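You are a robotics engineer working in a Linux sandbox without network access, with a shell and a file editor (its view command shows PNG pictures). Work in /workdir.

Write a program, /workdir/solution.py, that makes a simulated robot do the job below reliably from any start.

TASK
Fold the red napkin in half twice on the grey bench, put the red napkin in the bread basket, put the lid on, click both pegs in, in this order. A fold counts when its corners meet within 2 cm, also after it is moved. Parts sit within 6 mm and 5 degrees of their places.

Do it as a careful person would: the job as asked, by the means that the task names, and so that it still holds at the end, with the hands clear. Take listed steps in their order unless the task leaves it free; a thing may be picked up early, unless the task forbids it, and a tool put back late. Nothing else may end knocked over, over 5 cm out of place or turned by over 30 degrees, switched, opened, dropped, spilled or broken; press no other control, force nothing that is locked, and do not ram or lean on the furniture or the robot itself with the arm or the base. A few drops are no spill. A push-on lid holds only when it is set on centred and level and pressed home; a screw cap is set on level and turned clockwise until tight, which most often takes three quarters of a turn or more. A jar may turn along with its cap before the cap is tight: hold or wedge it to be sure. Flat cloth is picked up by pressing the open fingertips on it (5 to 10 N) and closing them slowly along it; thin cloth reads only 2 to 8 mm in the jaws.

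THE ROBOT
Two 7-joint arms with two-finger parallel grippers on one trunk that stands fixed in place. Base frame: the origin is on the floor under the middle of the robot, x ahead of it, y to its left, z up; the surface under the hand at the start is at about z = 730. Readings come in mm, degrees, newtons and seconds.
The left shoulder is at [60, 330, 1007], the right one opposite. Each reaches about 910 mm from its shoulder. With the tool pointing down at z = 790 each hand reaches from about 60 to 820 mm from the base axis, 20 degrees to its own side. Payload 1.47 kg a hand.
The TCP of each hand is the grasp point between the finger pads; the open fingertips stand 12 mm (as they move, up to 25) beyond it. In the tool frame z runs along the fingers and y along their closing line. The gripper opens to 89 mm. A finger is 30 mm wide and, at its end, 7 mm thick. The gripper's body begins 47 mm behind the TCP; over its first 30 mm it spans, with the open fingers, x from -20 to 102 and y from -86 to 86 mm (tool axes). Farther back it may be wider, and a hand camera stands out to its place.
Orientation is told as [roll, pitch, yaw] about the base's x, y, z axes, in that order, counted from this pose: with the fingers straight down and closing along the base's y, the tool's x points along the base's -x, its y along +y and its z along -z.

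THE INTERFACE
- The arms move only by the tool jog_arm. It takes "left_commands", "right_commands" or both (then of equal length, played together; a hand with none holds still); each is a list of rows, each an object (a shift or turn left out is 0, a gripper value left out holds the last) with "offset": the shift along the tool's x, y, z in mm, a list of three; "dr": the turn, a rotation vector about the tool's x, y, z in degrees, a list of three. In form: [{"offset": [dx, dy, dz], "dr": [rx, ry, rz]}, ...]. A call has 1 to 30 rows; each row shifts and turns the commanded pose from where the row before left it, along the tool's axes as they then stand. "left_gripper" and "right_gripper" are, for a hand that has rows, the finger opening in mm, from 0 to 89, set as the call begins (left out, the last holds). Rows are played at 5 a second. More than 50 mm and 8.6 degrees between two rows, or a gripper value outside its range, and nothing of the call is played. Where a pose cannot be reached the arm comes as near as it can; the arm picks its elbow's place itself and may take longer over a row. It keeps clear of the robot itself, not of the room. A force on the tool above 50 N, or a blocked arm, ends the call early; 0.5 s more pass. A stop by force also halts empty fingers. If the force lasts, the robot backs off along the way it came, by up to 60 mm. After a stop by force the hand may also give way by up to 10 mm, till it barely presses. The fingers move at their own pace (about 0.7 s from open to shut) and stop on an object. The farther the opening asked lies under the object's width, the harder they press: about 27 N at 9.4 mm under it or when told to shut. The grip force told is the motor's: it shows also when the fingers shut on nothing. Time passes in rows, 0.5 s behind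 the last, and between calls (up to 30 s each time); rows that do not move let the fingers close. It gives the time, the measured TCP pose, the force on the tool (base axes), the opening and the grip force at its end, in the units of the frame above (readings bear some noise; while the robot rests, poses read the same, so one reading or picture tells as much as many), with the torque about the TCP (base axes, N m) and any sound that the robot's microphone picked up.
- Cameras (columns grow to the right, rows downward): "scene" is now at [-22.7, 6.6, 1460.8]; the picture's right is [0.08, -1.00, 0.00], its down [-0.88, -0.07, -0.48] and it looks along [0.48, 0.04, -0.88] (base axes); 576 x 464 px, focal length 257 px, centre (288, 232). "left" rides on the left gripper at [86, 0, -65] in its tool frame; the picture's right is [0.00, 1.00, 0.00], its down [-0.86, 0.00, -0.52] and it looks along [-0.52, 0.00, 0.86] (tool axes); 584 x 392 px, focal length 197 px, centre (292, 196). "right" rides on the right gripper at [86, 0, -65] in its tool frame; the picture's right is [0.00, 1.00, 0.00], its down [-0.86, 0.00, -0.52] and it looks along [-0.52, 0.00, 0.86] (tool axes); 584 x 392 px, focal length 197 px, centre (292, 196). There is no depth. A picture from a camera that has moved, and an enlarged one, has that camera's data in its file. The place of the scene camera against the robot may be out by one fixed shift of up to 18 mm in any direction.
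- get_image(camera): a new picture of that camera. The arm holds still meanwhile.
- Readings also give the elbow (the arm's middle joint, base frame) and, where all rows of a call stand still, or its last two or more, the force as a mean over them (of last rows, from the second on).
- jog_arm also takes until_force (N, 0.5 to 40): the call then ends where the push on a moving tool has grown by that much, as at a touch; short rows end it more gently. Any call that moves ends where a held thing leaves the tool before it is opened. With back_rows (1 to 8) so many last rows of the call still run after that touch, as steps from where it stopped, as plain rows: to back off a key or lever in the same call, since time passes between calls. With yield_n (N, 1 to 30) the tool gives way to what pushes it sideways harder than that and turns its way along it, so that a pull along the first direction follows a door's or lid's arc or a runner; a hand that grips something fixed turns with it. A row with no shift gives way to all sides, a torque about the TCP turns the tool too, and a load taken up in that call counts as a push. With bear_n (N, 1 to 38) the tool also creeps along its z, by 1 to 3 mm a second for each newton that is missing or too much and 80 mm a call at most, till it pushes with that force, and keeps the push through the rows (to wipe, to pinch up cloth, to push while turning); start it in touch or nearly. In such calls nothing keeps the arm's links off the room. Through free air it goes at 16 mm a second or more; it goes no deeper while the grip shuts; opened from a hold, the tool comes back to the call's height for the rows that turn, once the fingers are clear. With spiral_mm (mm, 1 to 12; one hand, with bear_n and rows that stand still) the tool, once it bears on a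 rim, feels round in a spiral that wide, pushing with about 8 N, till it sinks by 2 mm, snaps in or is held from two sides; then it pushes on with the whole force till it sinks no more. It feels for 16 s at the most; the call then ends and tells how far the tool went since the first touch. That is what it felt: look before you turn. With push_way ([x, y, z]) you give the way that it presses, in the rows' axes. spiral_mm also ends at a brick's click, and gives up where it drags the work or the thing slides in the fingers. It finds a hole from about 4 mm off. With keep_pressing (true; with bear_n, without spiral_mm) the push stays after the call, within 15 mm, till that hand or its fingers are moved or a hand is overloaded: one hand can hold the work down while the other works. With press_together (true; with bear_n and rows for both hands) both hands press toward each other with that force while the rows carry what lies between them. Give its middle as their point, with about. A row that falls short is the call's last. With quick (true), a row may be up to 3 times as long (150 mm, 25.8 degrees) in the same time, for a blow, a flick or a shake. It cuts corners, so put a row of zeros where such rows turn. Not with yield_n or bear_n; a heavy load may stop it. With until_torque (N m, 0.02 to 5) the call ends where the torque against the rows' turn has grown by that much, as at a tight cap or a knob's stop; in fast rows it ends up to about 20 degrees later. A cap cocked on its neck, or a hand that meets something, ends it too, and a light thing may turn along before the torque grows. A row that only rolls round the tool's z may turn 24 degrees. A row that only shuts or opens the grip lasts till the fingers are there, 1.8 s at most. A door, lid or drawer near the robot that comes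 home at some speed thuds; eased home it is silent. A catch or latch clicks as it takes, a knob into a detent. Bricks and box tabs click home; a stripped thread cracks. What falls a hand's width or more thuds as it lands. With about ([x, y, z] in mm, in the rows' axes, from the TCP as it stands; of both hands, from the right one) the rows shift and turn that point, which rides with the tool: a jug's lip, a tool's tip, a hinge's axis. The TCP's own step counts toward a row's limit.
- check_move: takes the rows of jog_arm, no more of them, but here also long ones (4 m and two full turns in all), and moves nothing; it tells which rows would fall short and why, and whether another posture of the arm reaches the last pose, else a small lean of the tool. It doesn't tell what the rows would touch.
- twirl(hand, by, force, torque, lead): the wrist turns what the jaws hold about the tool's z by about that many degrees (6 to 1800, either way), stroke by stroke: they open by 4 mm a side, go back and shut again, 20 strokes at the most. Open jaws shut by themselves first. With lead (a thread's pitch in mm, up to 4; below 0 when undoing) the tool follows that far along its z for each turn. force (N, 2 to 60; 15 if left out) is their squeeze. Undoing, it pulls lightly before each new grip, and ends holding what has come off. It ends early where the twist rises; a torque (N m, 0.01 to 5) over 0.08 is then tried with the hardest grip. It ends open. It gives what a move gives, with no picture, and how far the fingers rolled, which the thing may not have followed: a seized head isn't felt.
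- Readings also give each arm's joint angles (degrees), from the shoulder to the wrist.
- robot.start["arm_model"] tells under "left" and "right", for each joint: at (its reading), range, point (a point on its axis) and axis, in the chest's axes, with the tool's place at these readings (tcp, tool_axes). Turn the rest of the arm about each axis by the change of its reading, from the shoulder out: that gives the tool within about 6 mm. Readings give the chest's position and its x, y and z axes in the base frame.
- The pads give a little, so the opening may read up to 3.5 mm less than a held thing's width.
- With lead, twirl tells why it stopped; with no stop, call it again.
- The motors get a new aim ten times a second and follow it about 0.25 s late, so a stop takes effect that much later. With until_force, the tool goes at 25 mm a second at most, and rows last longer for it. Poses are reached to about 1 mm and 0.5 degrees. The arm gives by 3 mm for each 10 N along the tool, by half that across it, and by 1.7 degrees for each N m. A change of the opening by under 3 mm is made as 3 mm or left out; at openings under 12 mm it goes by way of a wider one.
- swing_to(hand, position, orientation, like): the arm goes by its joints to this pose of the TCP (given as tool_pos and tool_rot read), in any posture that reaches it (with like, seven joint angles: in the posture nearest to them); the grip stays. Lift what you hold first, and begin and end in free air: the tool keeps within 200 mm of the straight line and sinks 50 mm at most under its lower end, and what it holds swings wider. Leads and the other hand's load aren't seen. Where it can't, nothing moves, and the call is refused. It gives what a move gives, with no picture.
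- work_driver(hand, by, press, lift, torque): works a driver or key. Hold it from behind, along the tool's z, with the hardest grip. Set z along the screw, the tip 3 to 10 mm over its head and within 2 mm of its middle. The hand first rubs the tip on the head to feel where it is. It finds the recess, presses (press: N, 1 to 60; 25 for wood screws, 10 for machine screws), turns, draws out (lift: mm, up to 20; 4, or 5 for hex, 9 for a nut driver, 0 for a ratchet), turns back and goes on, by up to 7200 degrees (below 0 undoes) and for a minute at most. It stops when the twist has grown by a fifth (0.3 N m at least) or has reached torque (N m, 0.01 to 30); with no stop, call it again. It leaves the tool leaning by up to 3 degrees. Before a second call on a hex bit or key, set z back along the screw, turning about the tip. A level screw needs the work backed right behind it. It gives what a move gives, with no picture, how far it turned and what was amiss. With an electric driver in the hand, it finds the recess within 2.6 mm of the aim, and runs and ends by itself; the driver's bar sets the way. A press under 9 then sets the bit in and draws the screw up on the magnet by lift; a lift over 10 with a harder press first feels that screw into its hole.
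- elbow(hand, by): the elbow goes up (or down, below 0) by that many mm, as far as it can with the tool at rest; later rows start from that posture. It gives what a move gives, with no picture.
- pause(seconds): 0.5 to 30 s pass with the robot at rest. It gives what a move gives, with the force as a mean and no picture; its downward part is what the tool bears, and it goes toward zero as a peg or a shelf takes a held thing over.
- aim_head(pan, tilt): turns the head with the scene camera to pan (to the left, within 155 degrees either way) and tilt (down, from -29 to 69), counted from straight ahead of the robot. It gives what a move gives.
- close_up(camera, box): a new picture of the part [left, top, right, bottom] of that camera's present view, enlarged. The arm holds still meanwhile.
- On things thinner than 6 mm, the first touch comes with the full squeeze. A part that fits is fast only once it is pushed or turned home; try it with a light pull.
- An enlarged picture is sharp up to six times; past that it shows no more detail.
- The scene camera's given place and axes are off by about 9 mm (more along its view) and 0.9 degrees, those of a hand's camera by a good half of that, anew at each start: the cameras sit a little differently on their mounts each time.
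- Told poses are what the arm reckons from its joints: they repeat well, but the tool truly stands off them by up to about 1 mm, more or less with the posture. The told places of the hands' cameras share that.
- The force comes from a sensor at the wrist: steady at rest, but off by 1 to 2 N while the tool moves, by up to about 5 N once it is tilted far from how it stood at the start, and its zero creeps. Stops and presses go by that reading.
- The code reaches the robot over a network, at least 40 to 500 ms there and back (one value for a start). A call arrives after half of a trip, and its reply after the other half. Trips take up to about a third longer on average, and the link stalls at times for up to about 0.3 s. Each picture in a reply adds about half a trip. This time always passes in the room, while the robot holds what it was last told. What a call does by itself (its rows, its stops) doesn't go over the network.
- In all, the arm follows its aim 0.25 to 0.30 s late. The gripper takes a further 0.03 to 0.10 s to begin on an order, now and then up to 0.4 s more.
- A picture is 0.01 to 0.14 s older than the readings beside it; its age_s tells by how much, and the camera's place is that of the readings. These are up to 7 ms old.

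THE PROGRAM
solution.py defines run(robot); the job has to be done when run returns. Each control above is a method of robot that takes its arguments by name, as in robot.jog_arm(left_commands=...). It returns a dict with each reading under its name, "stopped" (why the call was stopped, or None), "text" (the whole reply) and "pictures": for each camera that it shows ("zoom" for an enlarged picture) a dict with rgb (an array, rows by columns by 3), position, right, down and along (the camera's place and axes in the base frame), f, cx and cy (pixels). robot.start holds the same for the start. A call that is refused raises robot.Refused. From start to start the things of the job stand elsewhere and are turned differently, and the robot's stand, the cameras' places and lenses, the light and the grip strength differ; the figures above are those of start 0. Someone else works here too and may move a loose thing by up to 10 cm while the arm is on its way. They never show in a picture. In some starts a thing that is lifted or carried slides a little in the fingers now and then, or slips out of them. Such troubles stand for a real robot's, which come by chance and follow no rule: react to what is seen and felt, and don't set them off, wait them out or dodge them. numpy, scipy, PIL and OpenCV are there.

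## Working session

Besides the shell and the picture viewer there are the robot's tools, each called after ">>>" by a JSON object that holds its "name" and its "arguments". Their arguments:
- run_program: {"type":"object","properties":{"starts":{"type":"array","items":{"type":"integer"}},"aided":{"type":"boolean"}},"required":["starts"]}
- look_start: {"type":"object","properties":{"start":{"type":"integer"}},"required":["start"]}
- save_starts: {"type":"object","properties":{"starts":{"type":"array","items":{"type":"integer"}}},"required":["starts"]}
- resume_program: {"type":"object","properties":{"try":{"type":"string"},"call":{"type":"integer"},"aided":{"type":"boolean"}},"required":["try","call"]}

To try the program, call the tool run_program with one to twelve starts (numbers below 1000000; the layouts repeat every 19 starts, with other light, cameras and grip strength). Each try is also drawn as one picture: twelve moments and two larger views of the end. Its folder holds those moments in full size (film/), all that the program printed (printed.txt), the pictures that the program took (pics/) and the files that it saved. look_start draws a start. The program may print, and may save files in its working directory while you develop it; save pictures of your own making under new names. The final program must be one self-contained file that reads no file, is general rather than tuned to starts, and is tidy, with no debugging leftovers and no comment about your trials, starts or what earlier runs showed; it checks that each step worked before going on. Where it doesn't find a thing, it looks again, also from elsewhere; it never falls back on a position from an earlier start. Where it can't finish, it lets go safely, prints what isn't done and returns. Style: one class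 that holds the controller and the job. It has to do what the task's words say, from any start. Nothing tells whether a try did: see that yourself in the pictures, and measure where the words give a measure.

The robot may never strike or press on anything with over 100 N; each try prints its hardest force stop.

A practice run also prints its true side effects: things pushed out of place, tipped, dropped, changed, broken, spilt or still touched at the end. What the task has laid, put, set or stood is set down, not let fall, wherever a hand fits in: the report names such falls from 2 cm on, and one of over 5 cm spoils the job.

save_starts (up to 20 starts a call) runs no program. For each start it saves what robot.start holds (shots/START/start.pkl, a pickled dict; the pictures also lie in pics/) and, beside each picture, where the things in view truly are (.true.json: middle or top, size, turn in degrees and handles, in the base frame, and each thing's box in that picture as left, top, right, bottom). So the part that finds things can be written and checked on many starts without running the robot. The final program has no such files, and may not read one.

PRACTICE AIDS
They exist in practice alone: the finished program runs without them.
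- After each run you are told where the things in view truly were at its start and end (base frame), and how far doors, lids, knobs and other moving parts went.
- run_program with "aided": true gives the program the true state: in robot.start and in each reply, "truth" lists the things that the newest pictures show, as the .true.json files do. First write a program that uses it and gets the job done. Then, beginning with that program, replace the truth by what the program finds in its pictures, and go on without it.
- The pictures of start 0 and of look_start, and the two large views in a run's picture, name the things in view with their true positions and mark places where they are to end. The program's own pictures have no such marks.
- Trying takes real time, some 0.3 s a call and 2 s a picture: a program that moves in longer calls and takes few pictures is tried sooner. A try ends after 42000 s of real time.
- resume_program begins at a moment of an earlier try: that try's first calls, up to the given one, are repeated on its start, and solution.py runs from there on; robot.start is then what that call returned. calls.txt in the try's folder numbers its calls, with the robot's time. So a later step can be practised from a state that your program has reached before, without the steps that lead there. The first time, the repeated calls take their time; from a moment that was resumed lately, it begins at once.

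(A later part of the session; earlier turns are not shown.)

```bash
cd /workdir; cat src/b_things.py
```

```text
# ---------------------------------------------------------------- finding the rigid things

def colours(image, seen):
    """Masks of the job's materials on a map, judged against the grey of the bench."""
    smooth = cv2.GaussianBlur(image, (0, 0), .8)
    light = smooth.max(2)
    plain = cv2.morphologyEx(light, cv2.MORPH_GRADIENT, disc(4)) < .2 * light
    grey = smooth[seen & plain & (smooth.min(2) > .75 * light) & (light > 35)]
    tint = np.median(grey / grey.mean(1, keepdims=True), 0) if len(grey) > 200 else np.ones(3)
    r, g, b = np.moveaxis(smooth / tint, -1, 0)
    strength, hue = (r - b) / (r + g + b + 15), (g - b) / np.maximum(r - b, 1)
    return SimpleNamespace(
        strength=strength, hue=hue, red=r, redness=(r - g) / (r + g + 10),
        napkin=seen & (strength > .09) & (hue < .16),
        peg=seen & (strength > .2) & (hue > .17) & (hue < .33),
        wood=seen & (strength > .09) & (hue > .29) & (hue < .49),
        straw=seen & (strength > .055) & (hue >= .49))


def find_wall(views):
    """The x at which the bench ends at the brighter wall."""
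    grid = make_grid((880, 0), (240, 560), 2.)
    rises = []
    for view in views:
        image, seen = top_view(view, grid)
        light = np.log(image.mean(2) + 10)
        light[~seen] = np.nan
        rise = light[3:] - light[:-3]
        rises.append(np.where(np.isfinite(rise).sum(1) > 60, np.nanmedian(np.c_[rise, np.zeros(len(rise))], 1), 0))
    rise = np.mean(rises, 0)
    if rise.max() < .08:
        return None
    first = int(np.argmax(rise > min(.6 * rise.max(), .15)))
    return float(grid.origin[0] + grid.step * (first + rise[first:first + 4].argmax() + 1.5))


def find_weave(view, grid):
    """Middle and turn (by quarters) of the big woven squares that a picture shows."""
    image, seen = top_view(view, grid, 35.)
    straw = ndimage.gaussian_filter(colours(image, seen).straw.astype(float), 5 / grid.step) > .3
    found = []
    for blob in blobs(morph(ndimage.binary_fill_holes(straw), cv2.MORPH_OPEN, 30 / grid.step)):
        if blob.sum() * grid.step ** 2 > 170 ** 2:
            middle, sides, turn = cv2.minAreaRect(grid.xy[blob].astype(np.float32))
            found.append(SimpleNamespace(centre=at(middle), yaw=turn, whole=min(sides) > 225))
    return found


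def find_holes(view, near, height, radius, reach):
    """Round holes in wood within reach of a point, at a known height, as (score, point), best first."""
    grid = make_grid(near, reach, .7)
    image, seen = top_view(view, grid, height)
    look = colours(image, seen)
    wood = morph(look.wood, cv2.MORPH_OPEN, 2).astype(np.float32)
    span = np.arange(-int((radius + 6) / grid.step), int((radius + 6) / grid.step) + 1) * grid.step
    distance = np.hypot(*np.meshgrid(span, span))

    def ring(values, inner, outer):
        weight = np.clip(np.minimum(distance - inner, outer - distance) / grid.step + .5, 0, 1)
        return cv2.filter2D(values.astype(np.float32), -1, (weight / weight.sum()).astype(np.float32))

    red = np.log(look.red + 8)
    step = ring(red, radius, radius + 1.8) - ring(red, radius - 1.8, radius)
    score = ndimage.gaussian_filter(step, .7) * (ring(wood, radius + 1.5, radius + 5) > .55)
    peaks = np.argwhere((score == ndimage.maximum_filter(score, 21)) & (score > .1))
    found = []
    for i, j in peaks:
        patch = np.maximum(score[max(i - 2, 0):i + 3, max(j - 2, 0):j + 3] - .75 * score[i, j], 0)
        middle = vec(max(i - 2, 0), max(j - 2, 0)) + ndimage.center_of_mass(patch)
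        found.append((float(score[i, j]), at(grid.origin + middle * grid.step, height)))
    return sorted(found, key=lambda hole: -hole[0])


def find_hole_pair(view, near, height, radius):
    """Middle and turn of the two peg holes of the lid or the basket."""
    holes = find_holes(view, near, height, radius, HOLE_OUT + 60)[:8]
    pairs = [(min(s, t), p, q) for k, (s, p) in enumerate(holes) for t, q in holes[:k]
             if abs(norm(p - q) - 2 * HOLE_OUT) < 4.5 and norm((p + q)[:2] / 2 - near[:2]) < 70]
    if not pairs:
        return None
    _, p, q = max(pairs, key=lambda pair: pair[0])
    return SimpleNamespace(centre=at((p + q) / 2), yaw=bearing(p - q), holes=[p, q])


def find_knob(view, near, reach):
    """The middle of the lid's knob, if it shows within reach of a point."""
    grid = make_grid(near, reach + 110, 1.5)
    image, seen = top_view(view, grid, KNOB_MIDDLE)
    look = colours(image, seen)
    weave = ndimage.gaussian_filter((look.straw | ~seen).astype(float), 5 / grid.step) > .3
    inner = ndimage.distance_transform_edt(ndimage.binary_fill_holes(weave)) * grid.step > 60
    knobs = blobs(morph(look.wood & inner & (np.linalg.norm(grid.xy - near[:2], axis=-1) < reach), cv2.MORPH_OPEN, 7 / grid.step))
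    return at(grid.xy[knobs[0]].mean(0), KNOB_MIDDLE) if knobs else None


def find_racks(view, grid, weaves):
    """Middle and turn of whatever, beside the lid and the basket, looks like the pale wooden peg rack."""
    look = colours(*top_view(view, grid, RACK_TOP))
    straw = ndimage.binary_fill_holes(look.straw & (look.strength > .08))
    for weave in weaves:
        straw &= weave_distance(grid.xy, weave) > 3
    racks = []
    for blob in blobs(morph(straw, cv2.MORPH_OPEN, 8 / grid.step)):
        middle, (length, width), turn = cv2.minAreaRect(grid.xy[blob].astype(np.float32))
        if 75 < max(length, width) < 125 and 20 < min(length, width) < 55:
            racks.append(SimpleNamespace(centre=at(middle), yaw=turn + 90 * (width > length)))
    return racks


def find_napkin(view, grid):
    """Points of the napkin, wherever it lies."""
    red = morph(colours(*top_view(view, grid, 10.)).napkin, cv2.MORPH_CLOSE, 6 / grid.step)
    parts = blobs(morph(red, cv2.MORPH_OPEN, 5 / grid.step))
    return grid.xy[parts[0]][::5] if parts else np.zeros((0, 2))


def find_pegs(view, grid):
    """The lying pegs on a map: middle, way from head to pin, and whether all of the peg shows."""
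    look = colours(*top_view(view, grid, PEG_RADIUS))
    rim = (look.strength > .13) & (look.hue > .15) & (look.hue < .36)
    pegs = []
    for head in blobs(morph(look.peg, cv2.MORPH_OPEN, 4 / grid.step)):
        if not 130 < head.sum() * grid.step ** 2 < 1300:
            continue
        middle = grid.xy[head].mean(0)
        labels, _ = ndimage.label(head | (rim & (np.linalg.norm(grid.xy - middle, axis=-1) < 40)))
        points = grid.xy[labels == labels[head][0]]
        way = np.linalg.eigh(np.cov(points.T))[1][:, 1]
        along = (points - points.mean(0)) @ way
        way, along = (way, along) if np.mean(along ** 3) > 0 else (-way, -along)
        low, high = np.percentile(along, [.5, 99.8])
        whole = abs(high - low - PEG_LENGTH) < 7
        centre = points.mean(0) + way * (low + high) / 2 if whole else middle
        pegs.append(SimpleNamespace(centre=at(centre, PEG_RADIUS), way=vec(*way, 0), whole=whole))
    return pegs
```

```bash
cd /workdir; cat src/c_cloth.py
```

```text
# ---------------------------------------------------------------- reading the napkin

def map_napkin(view, grid, height=2.):
    """The napkin as a picture shows it, or None: mask, outline (anticlockwise), and redness (1: a red check)."""
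    image, seen = top_view(view, grid, height)
    look = colours(image, seen)
    peg = morph(morph(look.peg, cv2.MORPH_OPEN, 6 / grid.step), cv2.MORPH_DILATE, 3 / grid.step)
    red = morph(morph(look.napkin & ~peg, cv2.MORPH_CLOSE, 6 / grid.step), cv2.MORPH_OPEN, 3 / grid.step)
    parts = blobs(red)
    if not parts or parts[0].sum() * grid.step ** 2 < 60 ** 2:
        return None
    redness = look.redness / np.percentile(look.redness[parts[0]], 80)
    mask = parts[0] | (morph(parts[0], cv2.MORPH_DILATE, 6 / grid.step) & (redness > .17) & (look.hue < .42) & ~peg)
    mask = ndimage.binary_fill_holes(morph(mask, cv2.MORPH_CLOSE, 5 / grid.step))
    border = max(cv2.findContours(mask.astype(np.uint8), cv2.RETR_EXTERNAL, cv2.CHAIN_APPROX_NONE)[0], key=len)
    line = ndimage.gaussian_filter1d(grid.origin + border[:, 0, ::-1] * grid.step, 2, axis=0, mode='wrap')
    line = line if cv2.contourArea(line.astype(np.float32), True) > 0 else line[::-1]
    way = np.r_[0, np.cumsum(np.linalg.norm(np.diff(line, axis=0), axis=1))]
    outline = np.column_stack([np.interp(np.arange(0, way[-1]), way, line[:, k]) for k in (0, 1)])
    return SimpleNamespace(grid=grid, mask=mask, redness=redness, outline=outline, area=mask.sum() * grid.step ** 2,
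                           image=image, seen_from=view.place, centre=at(grid.xy[mask].mean(0)), whole=seen[morph(mask, cv2.MORPH_DILATE, 3)].all()
                           and not (mask[[0, -1]].any() or mask[:, [0, -1]].any()))


def bends(outline, span):
    """By how many degrees an outline turns at each point, judged over span to either side (above 0: outward)."""
    before, after = outline - np.roll(outline, span, 0), np.roll(outline, -span, 0) - outline
    return wrap(np.degrees(np.arctan2(after[:, 1], after[:, 0]) - np.arctan2(before[:, 1], before[:, 0])))


def match_check(napkin, origin, way, side, offsets, turns, pattern):
    """Where a piece of the check pattern fits best near origin, its u along way and its v to that side.

    Gives the fit (1 at best), the origin and the way.
    """
    uv, wanted = pattern
    ways = np.array([heading(bearing(way) + turn)[:2] for turn in turns])
    frames = np.stack([ways, side * ways[:, ::-1] * (-1, 1)], 1)
    shifts = np.array([(u, v) for u in offsets[0] for v in offsets[1]])
    values = sample(napkin.grid, napkin.redness, origin[:2] + (shifts[:, None] + uv) @ frames[:, None])
    values -= values.mean(-1, keepdims=True)
    fit = values @ unit(wanted - wanted.mean()) / (np.linalg.norm(values, axis=-1) + 1e-6)
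    turn, shift = np.unravel_index(fit.argmax(), fit.shape)
    return float(fit.max()), at(origin[:2] + shifts[shift] @ frames[turn]), vec(*ways[turn], 0)


def check_pattern(u_range, v_range, corner):
    """Points around the first red check at the napkin's edge or corner, with their redness."""
    u, v = np.meshgrid(np.arange(*u_range, 1.), np.arange(*v_range, 1.), indexing='ij')
    redness = np.where((u % CHECK >= CHECK - STRIPE) | (v % CHECK >= CHECK - STRIPE), .3, 1.)
    redness[(v < 0) | (corner & (u < 0))] = .12
    redness = ndimage.gaussian_filter(redness, 1.5, mode='nearest')
    return np.column_stack([u[::2, ::2].ravel(), v[::2, ::2].ravel()]) + .5, redness[::2, ::2].ravel()


def cream_sign(napkin, origin, way, inward):
    """Above 0 if a cream stripe runs along the edge outside the red check at origin."""
    line = origin + np.arange(5, 25, 2.)[:, None] * way
    band, bench, stripe = (vec(*(np.median(sample(napkin.grid, napkin.image[..., channel], line + depth * inward))
                                 for channel in range(3))) for depth in (-4, -12, 31))
    return float((band - bench) @ (stripe - bench) / max(norm(stripe - bench) ** 2, 1) - .42)


def find_corners(napkin):
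    """The napkin's own corners that lie flat on the bare bench, best first.

    Each has its tip, the ways of its two edges and whether these are cream.
    """
    outline, pattern = napkin.outline, check_pattern((-5, 46), (-5, 46), True)
    bend = bends(outline, 24)
    corners = []
    for k in np.flatnonzero((bend == ndimage.maximum_filter1d(bend, 41, mode='wrap')) & (bend > 55) & (bend < 125)):
        tip = outline[k]
        middle = unit(outline[(k + 24) % len(outline)] - tip) + unit(outline[k - 24] - tip)
        fit, origin, way = match_check(napkin, tip, heading(bearing(middle) - 45), 1, [np.arange(-6, 8, 1.5)] * 2,
                                       range(-15, 16, 3), pattern)
        ways = [way, across(way)]
        cream = [cream_sign(napkin, origin, ways[j], ways[1 - j]) > 0 for j in (0, 1)]
        tip = origin - STRIPE * (cream[0] * ways[1] + cream[1] * ways[0])
        corners.append(SimpleNamespace(fit=fit, tip=tip, origin=origin, ways=ways, cream=cream))
    return sorted(corners, key=lambda corner: -corner.fit)


def follow_edge(napkin, corner, j):
    """The checks along one edge of a corner, as far as that edge lies open.

    Each has its origin, a point on the edge, the ways along and inward, and how flat the napkin lies there (1 at best).
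    """
    side, rim, inner = 1 - 2 * j, check_pattern((-14, 42), (-10, 22), False), check_pattern((-10, 38), (6, 66), False)
    origin, way, checks = corner.origin, corner.ways[j], []
    for _ in range(9):
        fit, origin, way = match_check(napkin, origin + CHECK * way, way, side, (np.arange(-9, 3.1, 1.5), np.arange(-9, 9.1, 1.5)),
                                       range(-30, 31, 5), rim)
        inward = side * across(way)
        if fit < .6 or sample(napkin.grid, napkin.mask.astype(float), [origin + 14 * way - 12 * inward])[0] > .5:
            break
        flat = match_check(napkin, origin, way, side, [np.arange(-3, 3.1, 1.5)] * 2, range(-12, 13, 3), inner)[0]
        point = origin + 14 * way - STRIPE * corner.cream[j] * inward
        checks.append(SimpleNamespace(origin=origin, point=point, way=way, inward=inward, flat=flat))
    return checks


def make_hold(place, way, inward=None, corner=False):
    """A place to lift by, the way from it along the held edge to the other hand, and, on a true edge, the way inward."""
    return SimpleNamespace(place=at(place), way=unit(at(way) - at((0, 0))), inward=inward, corner=corner)


def find_holds(napkin):
    """Pairs of places to lift the napkin by, each with its merit.

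    Best are the corners of a whole edge, then a corner and a far point of its edge, then any two ends of the heap.
    """
    def by_corner(corner, j):
        return make_hold(corner.tip, corner.ways[j], corner.ways[1 - j], True)

    corners = [corner for corner in find_corners(napkin) if corner.fit > .76]
    pairs = []
    for corner in corners:
        corner.edges = [follow_edge(napkin, corner, j) for j in (0, 1)]
        for j, checks in enumerate(corner.edges):
            for count, check in enumerate(checks, 1):
                merit = 12 + 7 * count - 2 * sum(other.flat < .45 for other in checks[:count]) + 110 * (min(check.flat, .65) - .5)
                far = make_hold(check.point, -check.way, check.inward)
                pairs.append((merit + 40 * (corner.fit - .8), [by_corner(corner, j), far]))
    for k, a in enumerate(corners):
        for b in corners[:k]:
            ends = [[(norm(one.edges[j][-1].point - other.tip) if len(one.edges[j]) > 7 else 99,
                      -one.ways[j] @ (other.tip - one.tip), j) for j in (0, 1)] for one, other in ((a, b), (b, a))]
            joined, length = min(min(ends[0])[0], min(ends[1])[0]) < 45, norm(a.tip - b.tip)
            if length < NAPKIN + 12 and (joined or (sum(a.cream) + sum(b.cream)) % 2):
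                i, j = (min(end, key=lambda edge: (edge[0] > 45, edge[1]))[2] for end in ends)
                whole = joined and max(len(a.edges[i]), len(b.edges[j])) == 9 and length > NAPKIN - 20
                pairs.append((20 + 15 * joined + 60 * whole + 20 * (a.fit + b.fit), [by_corner(a, i), by_corner(b, j)]))
    outline = napkin.outline
    bend = bends(outline, 30)
    ends = [outline[k] + 24 * across(unit(outline[(k + 30) % len(outline)] - outline[k - 30]))[:2]
            for k in np.flatnonzero((bend == ndimage.maximum_filter1d(bend, 51, mode='wrap')) & (bend > 15))]
    for k, a in enumerate(ends):
        pairs += [(min(norm(a - b), 300) / 12, [make_hold(a, b - a), make_hold(b, a - b)]) for b in ends[:k]]
    return [(merit, holds) for merit, holds in pairs if norm(holds[0].place - holds[1].place) > 105 + 20 * sum(hold.corner for hold in holds)]


def bounding_box(napkin, about):
    """The smallest rectangle around the napkin: its middle, the way of the side nearest to about, and the sizes along and across."""
    middle, sizes, turn = cv2.minAreaRect(napkin.outline.astype(np.float32))
    way = heading(about + wrap(turn - about, 90))
    return at(middle), way, sizes if abs(way @ heading(turn)) > .5 else sizes[::-1]


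def find_middle_line(napkin):
    """If the napkin lies spread out: the middles of two opposite edges, as holds.

    The corners with one cream edge are limp. The line runs so that none of them ends at the bottom of the stack.
    """
    centre, ahead, _ = bounding_box(napkin, 0)
    quarter = lambda corner: (np.sign((corner.tip - centre) @ ahead), np.sign((corner.tip - centre) @ across(ahead)))
    corners = {quarter(corner): corner for corner in find_corners(napkin)[::-1] if corner.fit > .74}
    if abs(bearing(ahead)) > 25 or len(corners) < 4 or napkin.area < .965 * NAPKIN ** 2 or any(
            abs(norm(a.tip - b.tip) - NAPKIN / 2 * norm(vec(*p) - q)) > 13 for p, a in corners.items() for q, b in corners.items()):
        return None
    edges = [(corner, j, follow_edge(napkin, corner, j)) for corner in corners.values() for j in (0, 1)]
    cream = sum((-(cream_sign(napkin, check.origin, check.way, check.inward) + .45) * check.inward
                 for _, _, checks in edges for check in checks), np.zeros(3))
    cream_end = sum(np.sign(cream @ way) * way for way in (ahead, across(ahead)))
    if (cream @ ahead) * (cream @ across(ahead)) < 0:
        ahead = across(ahead)
    pattern, middles = check_pattern((-48, 42), (-6, 46), False), {hand: [] for hand in HANDS}
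    for corner, j, checks in edges:
        if abs(corner.ways[j] @ ahead) > .7 and len(checks) >= 5:
            _, origin, way = match_check(napkin, checks[4].origin, checks[4].way, 1 - 2 * j,
                                         (np.arange(-3, 3.1, .5), np.arange(-3, 4.)), range(-4, 5), pattern)
            inward = (1 - 2 * j) * across(way)
            middle = origin - STRIPE * ((way @ cream_end < 0) * way + (inward @ cream_end < 0) * inward)
            middles[HANDS[int(inward @ across(ahead) > 0)]].append(middle)
    if any(not found or norm(found[0] - found[-1]) > 7 for found in middles.values()):
        return None
    middles = {hand: np.mean(found, 0) for hand, found in middles.items()}
    return {hand: make_hold(middles[hand], SIDE[hand] * (middles['right'] - middles['left'])) for hand in HANDS}


def farthest(napkin, way):
    """The point of the napkin's outline that lies farthest that way."""
    return at(napkin.outline[np.argmax(napkin.outline @ way[:2])])


def fold_miss(napkin, open_way, folds):
    """About how far the corners of a napkin that is folded so many times lie from each other.

    Its open corners point along open_way: to either side of it after one fold, and to its left after two.
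    Layers that are out of line widen the outline, and the checks tell where the top layer's corner lies in it.
    """
    centre, way, sizes = bounding_box(napkin, bearing(open_way))
    wanted = vec(NAPKIN / 2, NAPKIN / folds)
    if napkin.area < .9 * sizes[0] * sizes[1] or np.min(sizes - wanted) < -10:
        return np.inf
    pattern, misses = check_pattern((6, 74), (6, 74), False), [2 * norm(np.maximum(sizes - wanted - 4, 0))]
    for side in (1, -1)[:3 - folds]:
        corner, out = centre + (sizes[0] * way + side * sizes[1] * across(way)) / 2, unit(way + side * across(way))
        fit, origin, _ = match_check(napkin, corner, -way, side, [np.arange(-3, 26, 1.5)] * 2, range(-9, 10, 3), pattern)
        misses += [norm(origin - corner) - 4 + 100 * max(0, .7 - fit), (corner - farthest(napkin, out)) @ out - 3]
    return max(misses)
```

```bash
cd /workdir; cat src/d_control.py src/e_rigid.py
```

```text
class Job:
    """The controller and the job. A step that goes wrong raises RuntimeError and is tried again."""

    def __init__(self, robot):
        self.robot = robot
        self.state = dict(robot.start)
        self.mount = {}
        self.wall = None
        self.lid = self.basket = self.rack = None
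        self.pegs = []
        self.heap = self.lane = np.zeros((0, 2))
        self.zone = self.entry = self.way = None
        self.seats = []
        self.folds = self.passes = self.area = self.redone = self.flips = self.snaps = self.mishaps = 0
        self.fresh = self.stowed = self.peg_ready = False
        self.lost = True
        self.taken = {}
        self.chance = np.random.default_rng(0)

    # ------------------------------------------------------------ moving

    def pose(self, hand):
        axes = Rotation.from_euler('xyz', self.state[hand + '_tool_rot'], degrees=True).as_matrix() @ TOOL_DOWN
        tip = vec(*self.state[hand + '_tool_pos']) + TIP * axes[:, 2]
        yaw, lean = yaw_and_lean(axes)
        rolled = bearing(outward(hand, tip)) + 180 + SIDE[hand] * self.state[hand + '_joint angles'][6]
        return make_pose(tip, rolled + wrap(yaw - rolled), lean)

    def opening(self, hand):
        return self.state[hand + '_opening']

    def holding(self, hand):
        return self.opening(hand) > 1 and self.state[hand + '_finger_force'] > 10

    def force(self, hand):
        return vec(*self.state[hand + '_ft_force'])

    def wall_overlap(self, pose, opening):
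        """How far a hand would stand in the safety margin of the wall and its sill (below 0: clear)."""
        if self.wall is None:
            return 0.
        points = hull(pose, opening)
        limit = np.clip(.35 * (SILL_LOW - points[:, 2]) - SILL_OUT - 10, -SILL_OUT - 10, -5)
        return float(np.max(points[:, 0] - self.wall - limit))

    def aim(self, hand, tip, yaw, opening=0, uneven=40.):
        """A pose at tip that leans as little as reach and wall allow, and at most by uneven toward one finger."""
        pose, closing = make_pose(tip, wrist_yaw(hand, tip, yaw)[0]), heading(yaw + 90)
        for _ in range(60):
            if overreach(hand, pose) > 0:
                lean = pose.lean + outward(hand, tip)
            elif self.wall_overlap(pose, opening) > 0:
                lean = pose.lean + vec(1, 0, 0)
            elif cramp(hand, pose) > 0 and norm(pose.lean) < 20:
                lean = pose.lean - outward(hand, tip)
            else:
                break
            lean -= closing * (lean @ closing - np.clip(lean @ closing, -uneven, uneven))
            pose = make_pose(tip, pose.yaw, lean * min(1, 40 / max(norm(lean), 1)))
        return pose

    def strain(self, hand, pose, opening, but=()):
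        """What speaks against a pose: 0 if it is upright, in easy reach and clear of everything."""
        points = hull(pose, opening)
        low = points[points[:, 2] < BENCH_Z + 62]
        room = self.clearance(low, but).min() if len(low) else 99
        roll = wrist_yaw(hand, pose.tip, pose.yaw)[1]
        beyond = max(overreach(hand, pose), self.wall_overlap(pose, opening), BENCH_Z + 6 - points[8:, 2].min())
        return (.5 * norm(pose.lean) + 6 * max(0, 6 - room) + max(0, roll - 150) + .5 * max(0, cramp(hand, pose) - 20)
                + 100 * (roll > 170) + 100 * (beyond > 3))

    def hover(self, hand, pose, height, opening):
        """A pose over the given one, drawn toward the robot as far as reach and wall ask."""
        pose = shifted(pose, UP * height)
        while overreach(hand, pose) > 0:
            pose = shifted(pose, -3 * outward(hand, pose.tip))
        return shifted(pose, vec(-max(0, self.wall_overlap(pose, opening)), 0, 0))

    def jog(self, rows, grip=None, limit=False, **options):
        """Play rows for one or both hands. Gives the reason of a stop; one by overload counts as a fault, unless limit."""
        arguments = {hand + '_commands': hand_rows for hand, hand_rows in rows.items()}
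        for hand in rows if grip is not None else ():
            arguments[hand + '_gripper'] = float(grip[hand] if isinstance(grip, dict) else grip)
            if arguments[hand + '_gripper'] > self.opening(hand):
                self.taken.pop(hand, None)
        self.state.update(self.robot.jog_arm(**arguments, **options))
        stopped = self.state['stopped'] or ''
        self.snaps += any(line.startswith('heard') and 'snap' in line for line in self.state['text'].splitlines())
        if not limit and ('blocked' in stopped or 'passed its limit' in stopped):
            raise RuntimeError(stopped)
        return stopped

    def hold(self, hands, rows=1, grip=None, **options):
        """Stand still, while the fingers move or the hands bear down."""
        return self.jog({hand: [{'offset': [0, 0, 0]}] * rows for hand in hands}, grip, **options)

    def track(self, start, end, count, opening):
        """So many steps from pose to pose, which give way to the wall."""
        poses = [between(start, end, k / count) for k in range(count + 1)]
        overlaps = [self.wall_overlap(pose, opening) for pose in poses]
        return [shifted(pose, vec(min(0, max(0, overlaps[0], overlaps[-1]) - overlap), 0, 0)) for pose, overlap in zip(poses, overlaps)]

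    def move(self, ways, step=45., grip=None, settle=0, **options):
        """Take one or both hands through their poses together. Gives the reason of a stop, if any."""
        ways = {hand: [self.pose(hand)] + (way if isinstance(way, list) else [way]) for hand, way in ways.items()}
        rows = {hand: [] for hand in ways}
        for leg in range(len(next(iter(ways.values()))) - 1):
            ends = {hand: way[leg:leg + 2] for hand, way in ways.items()}
            count = 1 + int(max(max(norm(b.tip - a.tip) / step, np.hypot(b.yaw - a.yaw, norm(b.lean - a.lean)) / 8)
                                for a, b in ends.values()))
            while True:
                tracks = {hand: self.track(a, b, count, self.opening(hand)) for hand, (a, b) in ends.items()}
                if all(norm(q.tip - p.tip) < 45.5 for poses in tracks.values() for p, q in zip(poses, poses[1:])):
                    break
                count += 1
            for hand, poses in tracks.items():
                for p, q in zip(poses, poses[1:]):
                    shift = q.tip - p.tip - TIP * (q.axes[:, 2] - p.axes[:, 2])
                    turn = Rotation.from_matrix(p.axes.T @ q.axes).as_rotvec()
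                    rows[hand].append({'offset': (p.axes.T @ shift).tolist(), 'dr': np.degrees(turn).tolist()})
        rows = {hand: hand_rows + [{'offset': [0, 0, 0]}] * settle for hand, hand_rows in rows.items()}
        for first in range(0, len(next(iter(rows.values()))), 30):
            stopped = self.jog({hand: hand_rows[first:first + 30] for hand, hand_rows in rows.items()}, grip, **options)
            if stopped:
                return stopped
        return ''

    def go(self, ways, step=45., grip=None, settle=0, within=8.):
        """Move, and make sure that the hands arrive."""
        goals = {hand: way[-1] if isinstance(way, list) else way for hand, way in ways.items()}
        for _ in range(3):
            stopped = self.move(ways, step, grip, settle)
            if not stopped and all(norm(self.pose(hand).tip - goal.tip) < within for hand, goal in goals.items()):
                return
            if any(hand in self.taken and self.opening(hand) < .6 for hand in goals):
                raise RuntimeError('something slipped out of a hand')
            ways = self.remaining(ways) if stopped else goals
        raise RuntimeError('a hand does not get to its place')

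    def remaining(self, ways):
        """What is left of the ways after a stop."""
        hand, way = next(iter(ways.items()))
        if not isinstance(way, list):
            return ways
        tip = self.pose(hand).tip
        detours = [norm(tip - a.tip) + norm(b.tip - tip) - norm(b.tip - a.tip) for a, b in zip(way, way[1:])]
        passed = next((k + 1 for k, detour in enumerate(detours) if detour < 2), 0)
        return {hand: way[passed:] for hand, way in ways.items()}

    def route(self, hand, goal, opening, height=110.):
        """The way up from the bench, across, and down to a pose."""
        start = self.pose(hand)
        return [self.hover(hand, pose, max(0, BENCH_Z + height - pose.tip[2]), opening) for pose in (start, goal)] + [goal]

    def travel(self, goals, grip=None, height=110., settle=0):
        """Bring hands to their poses over the things on the bench."""
        widest = {hand: max(self.opening(hand), (grip[hand] if isinstance(grip, dict) else grip) or 0) for hand in goals}
        self.go({hand: self.route(hand, goal, widest[hand], height) for hand, goal in goals.items()}, grip=grip, settle=settle)

    def rest_pose(self, hand):
        return make_pose((400, SIDE[hand] * 440, 1010), 180 + SIDE[hand] * 90)

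    def rest(self, *hands):
        """Bring hands out of the way, each to its own side."""
        goals = {hand: self.rest_pose(hand) for hand in hands}
        goals = {hand: goal for hand, goal in goals.items() if norm(self.pose(hand).tip - goal.tip) > 20}
        if goals:
            self.travel(goals)

    def make_room(self, hand, point):
        """Send the other hand away if it stands near where this one is to work."""
        other = HANDS[hand == 'left']
        if SIDE[hand] * (min(point[1], self.pose(hand).tip[1], key=lambda y: SIDE[hand] * y) - self.pose(other).tip[1]) < 330:
            self.rest(other)

    def straighten(self, hand):
        """Give an arm its plain elbow-up posture, high over the bench."""
        now = self.pose(hand)
        place = vec(380, SIDE[hand] * 330, 1080)
        self.go({hand: [make_pose((min(now.tip[0], 450), now.tip[1], max(now.tip[2], 1000)), now.yaw, now.lean),
                        make_pose(place, now.yaw)]}, within=40.)
        self.state.update(self.robot.swing_to(hand=hand, position=(place + UP * TIP).tolist(),
                                              orientation=[0, 0, 180 + SIDE[hand] * 20], like=[5, -10, 0, 120, 0, 70, 0]))

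    def ease_arms(self):
        """Straighten an arm whose joints have wandered far from the plain posture."""
        for hand in HANDS:
            joints = self.state[hand + '_joint angles']
            if max(abs(joints[k]) for k in (0, 2, 4)) > 70 or joints[5] < 0:
                self.make_room(hand, vec(380, SIDE[hand] * 330, 0))
                self.straighten(hand)

    # ------------------------------------------------------------ looking

    def picture(self, hand, centre=None, half=None):
        """A picture by a hand's camera; with centre and half, enlarged to that part of the bench."""
        if centre is None:
            return make_view(self.robot.get_image(camera=hand)['pictures'][hand], self.mount[hand])
        pose, lens = self.pose(hand), self.lens[hand]
        camera = SimpleNamespace(place=pose.tip + pose.axes @ CAMERA_PLACE, axes=pose.axes @ CAMERA_AXES, f=lens.f, centre=lens.centre)
        uv = project(camera, [centre + half * heading(a) for a in range(0, 360, 30)])
        size = vec(*lens.rgb.shape[1::-1])
        low, high = np.clip(uv.min(0), 0, size), np.clip(uv.max(0), 0, size)
        span = size * np.clip(((high - low) / size).max(), 1 / 6, 1)
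        low = np.clip((low + high - span) / 2, 0, size - span)
        reply = self.robot.close_up(camera=hand, box=[int(round(v)) for v in (*low, *(low + span))])
        return make_view(reply['pictures']['zoom'], self.mount[hand])

    def viewpoint(self, hand, centre, distance, yaw=None, pitch=13.):
        """A pose that has the camera so far over centre, or as near to that as is safe."""
        yaw = 180 + SIDE[hand] * 90 if yaw is None else yaw
        for back in range(0, 200, 8):
            lean = vec(.15 * min(back, 110), 0, 0) - heading(yaw) * pitch
            tip = centre + vec(-back, 0, distance) - tool_axes(yaw, lean) @ CAMERA_PLACE
            pose = make_pose(tip, wrist_yaw(hand, tip, yaw)[0], lean)
            if max(overreach(hand, pose), self.wall_overlap(pose, 89)) <= 0:
                break
        return self.hover(hand, pose, 0, 89)

    def look(self, hand, centre, half, distance, yaw=None, pitch=13., grip=None):
        goal = self.viewpoint(hand, centre, distance, yaw, pitch)
        self.make_room(hand, goal.tip)
        self.travel({hand: goal}, grip, settle=2)
        return self.picture(hand, centre, half)

    def calibrate(self):
        """Find how each hand camera truly sits, from the open fingers in its picture."""
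        self.lens = {hand: make_view(self.robot.get_image(camera=hand)['pictures'][hand]) for hand in HANDS}
        if min(self.opening(hand) for hand in HANDS) < 88:
            self.hold(HANDS, 4, grip=89)
        for hand in HANDS:
            (u, v), f, fits = self.lens[hand].centre, self.lens[hand].f, []
            for _ in range(5):
                box = [int(u - .68 * f), int(v - .08 * f), int(u + .68 * f), int(v + .83 * f)]
                fits.append(fit_mount(make_view(self.robot.close_up(camera=hand, box=box)['pictures']['zoom']), self.opening(hand)))
                if fits[-1][1] < .3:
                    break
                self.go({hand: shifted(self.pose(hand), vec(-25, SIDE[hand] * 40, 10))}, settle=2)
            mount, miss = min(fits, key=lambda fit: fit[1])
            self.mount[hand] = mount if miss < .5 else np.zeros(6)

    def bench_grid(self, step=2.):
        return make_grid((self.wall - BENCH_DEPTH / 2, 0), (BENCH_DEPTH / 2 - 4, BENCH_HALF + 120), step)

    def survey(self, shift):
        """Map the bench from high above: wall, lid, basket, rack, pegs and napkin."""
        high = lambda hand, y: make_pose((440 + shift, y + shift, 1130), 180 + SIDE[hand] * 90)
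        self.travel({'left': high('left', 540), 'right': high('right', -480)}, settle=2)
        views = [self.picture(hand) for hand in HANDS]
        self.travel({'left': high('left', 130)}, settle=2)
        views.append(self.picture('left'))
        self.wall = self.wall or find_wall(views)
        if self.wall is None:
            raise RuntimeError('the far edge of the bench is not seen')
        grid = self.bench_grid()
        self.note_weaves(views, grid)
        racks = [(view, rack) for view in views for rack in find_racks(view, grid, (self.lid, self.basket))]
        if racks and not self.rack:
            self.rack = min(racks, key=lambda pair: norm(at(pair[0].place) - pair[1].centre))[1]
        self.pegs = []
        for view in views:
            self.note_pegs(view, grid, forget=False)
        self.heap = max((find_napkin(view, grid) for view in views), key=len)

    def note_weaves(self, views, grid):
        """Enter the lid and the basket in the map."""
        sightings = [(view, weave) for view in views for weave in find_weave(view, grid)]
        sightings.sort(key=lambda pair: (not pair[1].whole, norm(at(pair[0].place) - pair[1].centre)))
< truncated lines 271-339 >
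...tip[2]

    def let_go(self, hand, opening, rise=60.):
        """Open a little and rise."""
        self.hold([hand], 1, grip=opening)
        pose = self.pose(hand)
        self.go({hand: [shifted(pose, -25 * pose.axes[:, 2]), self.hover(hand, pose, rise, opening)]}, step=25.)

    def take_knob(self, hand, pose, opening):
        """Come down on the lid's knob and close on it. Gives the pose at which it was taken."""
        self.go({hand: shifted(pose, UP * 22)}, grip=opening)
        if self.move({hand: pose}, step=6., until_force=8):
            raise RuntimeError('the fingers landed on the knob')
        self.hold([hand], 1, grip=0)
        if not 12 < self.opening(hand) < 36:
            raise RuntimeError('the knob was missed')
        self.taken[hand] = self.pose(hand)
        return self.pose(hand)

    def carry_lid(self, hand, centre, yaw=None, level=0.):
        """Take the lid by its knob and set it down at centre, with its holes along yaw, so high over the bench."""
        lid = self.lid
        yaw = lid.yaw if yaw is None else yaw
        options = [(wrist_yaw(hand, lid.centre, lid.yaw + 90 + a), wrist_yaw(hand, centre, yaw + 90 + b))
                   for a in (0, 180) for b in (0, 180)]
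        (pick_yaw, _), (put_yaw, _) = min(options, key=lambda o: max(o[0][1], o[1][1], 110) + .3 * abs(o[0][0] - o[1][0]))
        pick = self.aim(hand, at(lid.centre, KNOB_GRIP), pick_yaw, 50)
        self.travel({hand: shifted(pick, UP * 75)}, grip=50, settle=1)
        pair = find_hole_pair(self.picture(hand), lid.centre, TAB_TOP, LID_HOLE)
        if not pair or norm(pair.centre - lid.centre) > 8:
            raise RuntimeError('the lid is no longer where it was')
        held = self.take_knob(hand, shifted(pick, pair.centre - lid.centre), 50)
        put = make_pose(at(centre, held.tip[2] - BENCH_Z + level), put_yaw, spin(UP * (put_yaw - pick_yaw)) @ held.lean)
        self.make_room(hand, centre)
        self.go({hand: shifted(held, UP * 75)}, step=20.)
        self.go({hand: make_pose(at(centre, KNOB_GRIP + 75), put.yaw, put.lean)}, step=30.)
        if self.opening(hand) < 12:
            raise RuntimeError('the lid slipped out')
        if self.set_down(hand, put, early=26.) > 7 and level:
            raise RuntimeError('the lid does not sink onto the basket')
        lid.centre, lid.yaw, lid.level = at(centre), yaw, level + TAB_TOP
        self.let_go(hand, 50)

    def lid_spot(self):
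        """A place for the lid that both hands reach."""
        near = (self.basket.centre[:2] + vec(0, 330) + vec(self.wall - 380, 0)) / 2
        for room in (175, 160, 145):
            spot = self.free_spot(HANDS, room, lambda xy: np.linalg.norm(xy - near, axis=1), [self.lid], 140, 180)
            if spot is not None:
                return spot
        raise RuntimeError('there is no room to set the lid down')

    def measure_lid(self, hand):
        """Measure the lid. One that lies askew on something is set down flat instead."""
        if self.locate(hand, self.lid):
            return
        views = [self.look(hand, at(self.lid.centre + vec(x, 0, 0), 50), 260, 330) for x in (-110, 20)]
        knobs = [find_knob(view, self.lid.centre, 170) for view in views]
        if any(knob is None for knob in knobs):
            raise RuntimeError("the lid's knob is not seen")
        knob, spot = meeting_point(views, knobs), self.lid_spot()
        pick = self.aim(hand, knob + UP * (KNOB_GRIP - KNOB_MIDDLE), bearing(outward(hand, knob)) + 180, 64)
        self.travel({hand: shifted(pick, UP * 50)}, grip=64)
        held = self.take_knob(hand, pick, 64)
        self.taken[hand] = make_pose(at(spot, KNOB_GRIP), held.yaw, held.lean)
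        self.make_room(hand, spot)
        raise RuntimeError('the lid lies askew')

    # ------------------------------------------------------------ the pegs

    def examine(self, hand, peg):
        """Look at a peg from close above. Gives the peg as it lies now."""
        centre = peg.centre
        for _ in range(3):
            found = self.note_pegs(self.look(hand, centre, 60, 200, pitch=0., grip=40), make_grid(centre, 60, .5))
            if found and min(norm(peg.centre - centre) for peg in found) < 30:
                return min(found, key=lambda peg: norm(peg.centre - centre))
            found = found or self.note_pegs(self.look(hand, centre, 190, 380), make_grid(centre, 190, 1.2))
            if not found:
                break
            centre = min((peg.centre for peg in found), key=lambda place: norm(place - centre))
        raise RuntimeError('a peg is no longer where it was')

    def peg_grips(self, hand, peg, by_pin=False):
        """Ways to take a lying peg as (cost, pose, opening), best first: across its head, or else by its ends."""
        kinds = [(offset, askew, 38 + abs(askew) / 4, abs(offset + 11) + abs(askew) / 2)
                 for offset in (-19, -11, -3, 3) for askew in (0, -12, 12)]
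        kinds += [(0, 90 + askew, 58, 25 + abs(askew)) for askew in (0, -6, 6)]
        kinds = [(offset, turn + flip, opening, cost) for offset, turn, opening, cost in kinds for flip in (0, 180)]
        grips = []
        for offset, turn, opening, cost in [(PIN_GRIP, 180, 26, 0)] if by_pin else kinds:
            yaw = bearing(peg.way) + turn
            tip = at(peg.centre + offset * peg.way, 5)
            pitch = self.aim(hand, tip, yaw, opening, uneven=7.).lean @ heading(yaw)
            pose = self.aim(hand, tip + .18 * pitch * heading(yaw), yaw, opening, uneven=7.)
            sink = min(fingertips(pose, width)[:, 2].min() for width in (opening, opening - 14)) - BENCH_Z - 1.5
            pose = shifted(pose, -UP * sink)
            cost += self.strain(hand, pose, opening, [peg]) + .03 * wrist_yaw(hand, pose.tip, yaw)[1]
            grips.append((cost + by_pin * 2 * norm(pose.lean), pose, opening))
        return sorted(grips, key=lambda grip: grip[0])

    def take_peg(self, hand, peg, pose, opening):
        """Close a hand on a lying peg. Gives the pose at which it was taken."""
        self.make_room(hand, pose.tip)
        self.travel({hand: shifted(pose, -pose.axes[:, 2] * 28)}, grip=opening, height=80.)
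        if self.move({hand: pose}, step=6., until_force=8) and self.pose(hand).tip[2] > pose.tip[2] + 4:
            raise RuntimeError('the fingers landed on something beside the peg')
        self.hold([hand], 1, grip=40 if opening > 50 else 0)
        if not self.holding(hand):
            raise RuntimeError('the peg was missed')
        self.pegs = [other for other in self.pegs if other is not peg]
        self.taken[hand] = self.pose(hand)
        return self.pose(hand)

    def move_peg(self, hand, peg, spot):
        """Bring a peg to spot, its pin away from the robot; one that lies by the wall is only drawn off it."""
        _, pose, opening = self.peg_grips(hand, peg)[0]
        held = self.take_peg(hand, peg, pose, opening)
        if opening > 50:
            spot, rotation = peg.centre - vec(85, 0, 0), np.eye(3)
            self.go({hand: shifted(held, vec(-85, 0, 1.5))}, step=12.)
        else:
            middle = bearing(outward(hand, spot)) + 180
            turns = [wrap(way - bearing(peg.way)) + lap for way in (0, 45, -45, 90) for lap in (-360, 0, 360)]
            turn = next((turn for turn in turns if abs(held.yaw + turn - middle) < 140), middle - held.yaw)
            rotation = spin(UP * turn)
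            put = make_pose(at(spot, PEG_RADIUS) + rotation @ (held.tip - peg.centre), held.yaw + turn, rotation @ held.lean)
            self.make_room(hand, spot)
            self.travel({hand: shifted(put, UP * 10)}, height=self.headroom(held.tip, spot))
            if not self.holding(hand):
                raise RuntimeError('the peg slipped out')
            self.move({hand: shifted(put, -UP * 1.5)}, step=4., until_force=3)
        self.let_go(hand, opening)
        self.pegs.append(SimpleNamespace(centre=at(spot, PEG_RADIUS), way=rotation @ peg.way, whole=True))
        return self.pegs[-1]

    def lay_peg(self, hand, peg):
        """Lay down a peg that stands on its head."""
        way = unit(at((self.wall - BENCH_DEPTH / 2, 0)) - at(peg.centre))
        pose = self.aim(hand, at(peg.centre, 8), bearing(way), 44)
        held = self.take_peg(hand, peg, pose, 44)
        tilted = make_pose(at(peg.centre + 40 * way, 22), held.yaw, -way * 45)
        self.go({hand: [shifted(held, UP * 25), shifted(tilted, UP * 12)]}, step=20.)
        self.move({hand: shifted(tilted, -UP * 12)}, step=4., until_force=3)
        self.let_go(hand, 44)

    def headroom(self, start, end):
        """How high fingertips have to pass between two places."""
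        points = np.linspace(start, end, 30)
        return 105. if min(weave_distance(points, thing).min() for thing in (self.lid, self.basket)) < 70 else 38.

    def fetch_peg(self):
        """Take a loose peg by its pin with the left hand."""
        if not self.pegs:
            raise RuntimeError('no loose peg is seen')
        peg = min(self.pegs, key=lambda peg: self.peg_grips('left', peg, by_pin=True)[0][0])
        for _ in range(5):
            hand = 'left' if peg.centre[1] > -100 else 'right'
            peg = self.examine(hand, peg)
            if not peg.whole:
                self.lay_peg(hand, peg)
                continue
            cost, pose, opening = self.peg_grips('left', peg, by_pin=True)[0]
            if hand == 'left' and cost < 12:
                return self.take_peg(hand, peg, pose, opening)
            near = (peg.centre[:2] + 2 * vec(self.wall - 320, 130)) / 3
            spot = self.free_spot({hand, 'left'}, 70, lambda xy: np.linalg.norm(xy - near, axis=1), [peg], edge=130, back=200)
            peg = self.move_peg(hand, peg, spot)
        raise RuntimeError('the peg does not lie so that its pin can be taken')

    def hand_over(self, insert, seat):
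        """Pass the peg, held by its pin, to the right hand, so that it hangs upright at the pose insert."""
        head_way = unit((0, -1, 1))
        place = vec(min(self.wall - 300, 540), max(self.basket.centre[1] + 380, 40), BENCH_Z + 75)
        give = make_pose(place, 270, (0, -45, 0))
        top = place - give.axes[:, 2] * (PEG_RADIUS - 1.5) + head_way * (PIN_GRIP + PEG_LENGTH / 2)
        frame = tool_axes(180, (0, 45, 0)) @ tool_axes(insert.yaw).T
        take = make_pose(top + frame @ (insert.tip - seat), *yaw_and_lean(frame @ insert.axes))
        take.yaw = wrist_yaw('right', take.tip, take.yaw)[0]
        self.travel({'left': give, 'right': shifted(take, head_way * 60)}, grip={'left': 0, 'right': 40}, height=75.)
        if not self.holding('left'):
            raise RuntimeError('the peg slipped out')
        self.go({'left': give, 'right': shifted(take, head_way * 22)}, settle=1)
        if self.move({'right': take}, step=6., until_force=6):
            raise RuntimeError('the right hand met the peg end on')
        self.hold(['right'], 1, grip=0)
        if not 14 < self.opening('right') < 25:
            raise RuntimeError('the right hand missed the peg')
        self.taken['right'] = make_pose(at(place + vec(0, -60, 0), 24), take.yaw, take.lean)
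        self.peg_ready = True
        self.hold(['left'], 1, grip=40)
        self.go({'left': shifted(give, -give.axes[:, 2] * 60)}, step=20., settle=1)

    def hole_pose(self, hole, outside, height, opening):
        """The right hand's pose so far outside and over the top of a seated peg, closing along the lid's rim."""
        out = unit(at(hole) - self.basket.centre)
        poses = [self.aim('right', at(hole, PEG_TOP + height) + outside * out, bearing(way), opening) for way in (out, -out)]
        return min(poses, key=lambda pose: self.strain('right', pose, opening, [self.basket, self.lid]))

    def stand_peg(self, index):
        """Stand a peg in one of the holes, through the lid's tab."""
        hole, sightings = self.seats[index], []
        if not self.holding('right'):
            self.fetch_peg()
            self.hand_over(self.hole_pose(hole, 3, -HEAD_GRIP, 40), at(hole, PEG_TOP))
        middle = bearing(outward('right', hole)) + 180
        for yaw in sorted((middle - 90, middle + 90), key=lambda yaw: abs(yaw - self.pose('right').yaw)):
            sightings += find_holes(self.look('right', hole, 35, 200, yaw, 0.), hole, BLOCK_TOP, BASKET_HOLE, 25)[:1]
        if len(sightings) < 2 or norm(sightings[0][1] - sightings[1][1]) > 8:
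            raise RuntimeError('the hole for the peg is not seen')
        self.seats[index] = (sightings[0][1] + sightings[1][1]) / 2
        insert = self.hole_pose(self.seats[index], 3, -HEAD_GRIP, 40)
        self.travel({'right': shifted(insert, UP * 30)}, height=110., settle=1)
        if not self.holding('right'):
            raise RuntimeError('the peg slipped out')
        self.move({'right': shifted(insert, UP * 2)}, step=4., until_force=10)
        if self.pose('right').tip[2] - insert.tip[2] > 11:
            self.hold(['right'], 3, bear_n=10, spiral_mm=4)
        pose = self.pose('right')
        if pose.tip[2] - insert.tip[2] > 11:
            self.go({'right': shifted(pose, UP * 30)}, step=15.)
            raise RuntimeError('the peg does not enter its hole')
        self.seats[index] += (pose.tip - insert.tip) * vec(1, 1, 0)
        self.peg_ready = False
        self.let_go('right', 40, 38.)

    def press_peg(self, index):
        """Click a standing peg home with closed fingers.

        A slow push would tip the basket, so the pushes are short, each a little deeper than the last.
        """
        pose = self.hole_pose(self.seats[index], 0, 0, 0)
        inward, seated = -outward('right', pose.tip), skimming(pose, 0, 0).tip[2]
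        self.hold(['right'], 1, grip=0)
        self.travel({'right': skimming(pose, 0, 18)}, height=PEG_TOP + 28, settle=1)
        for depth in (14, 21, 25, 29, 33, 37, 37, 0):
            if not self.move({'right': shifted(pose, -UP * 4)}, step=3., until_force=2):
                break
            top = self.pose('right')
            if top.tip[2] - seated < (4 if self.snaps > index else 1.5):
                self.go({'right': self.hover('right', pose, 50, 0)})
                return
            if depth:
                self.move({'right': shifted(top, 2 * inward - 2.5 * UP)}, settle=1)
                top = self.pose('right')
                self.move({'right': [shifted(top, depth * (BEND * inward - UP)), shifted(top, 2.5 * UP - 2 * inward),
                                     shifted(top, 12 * UP - 2 * inward)]}, limit=True)
        raise RuntimeError('the peg does not click in')

    def peg_stands(self, index):
        """Whether a peg's head shows over one of the holes."""
        top = at(self.seats[index], PEG_TOP + 4)
        grid = make_grid(top, 40, .7)
        head = colours(*top_view(self.look('right', top, 50, 200, pitch=0.), grid, PEG_TOP + 4)).peg
        return head[np.linalg.norm(grid.xy - top[:2], axis=-1) < 12].mean() > .35
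```

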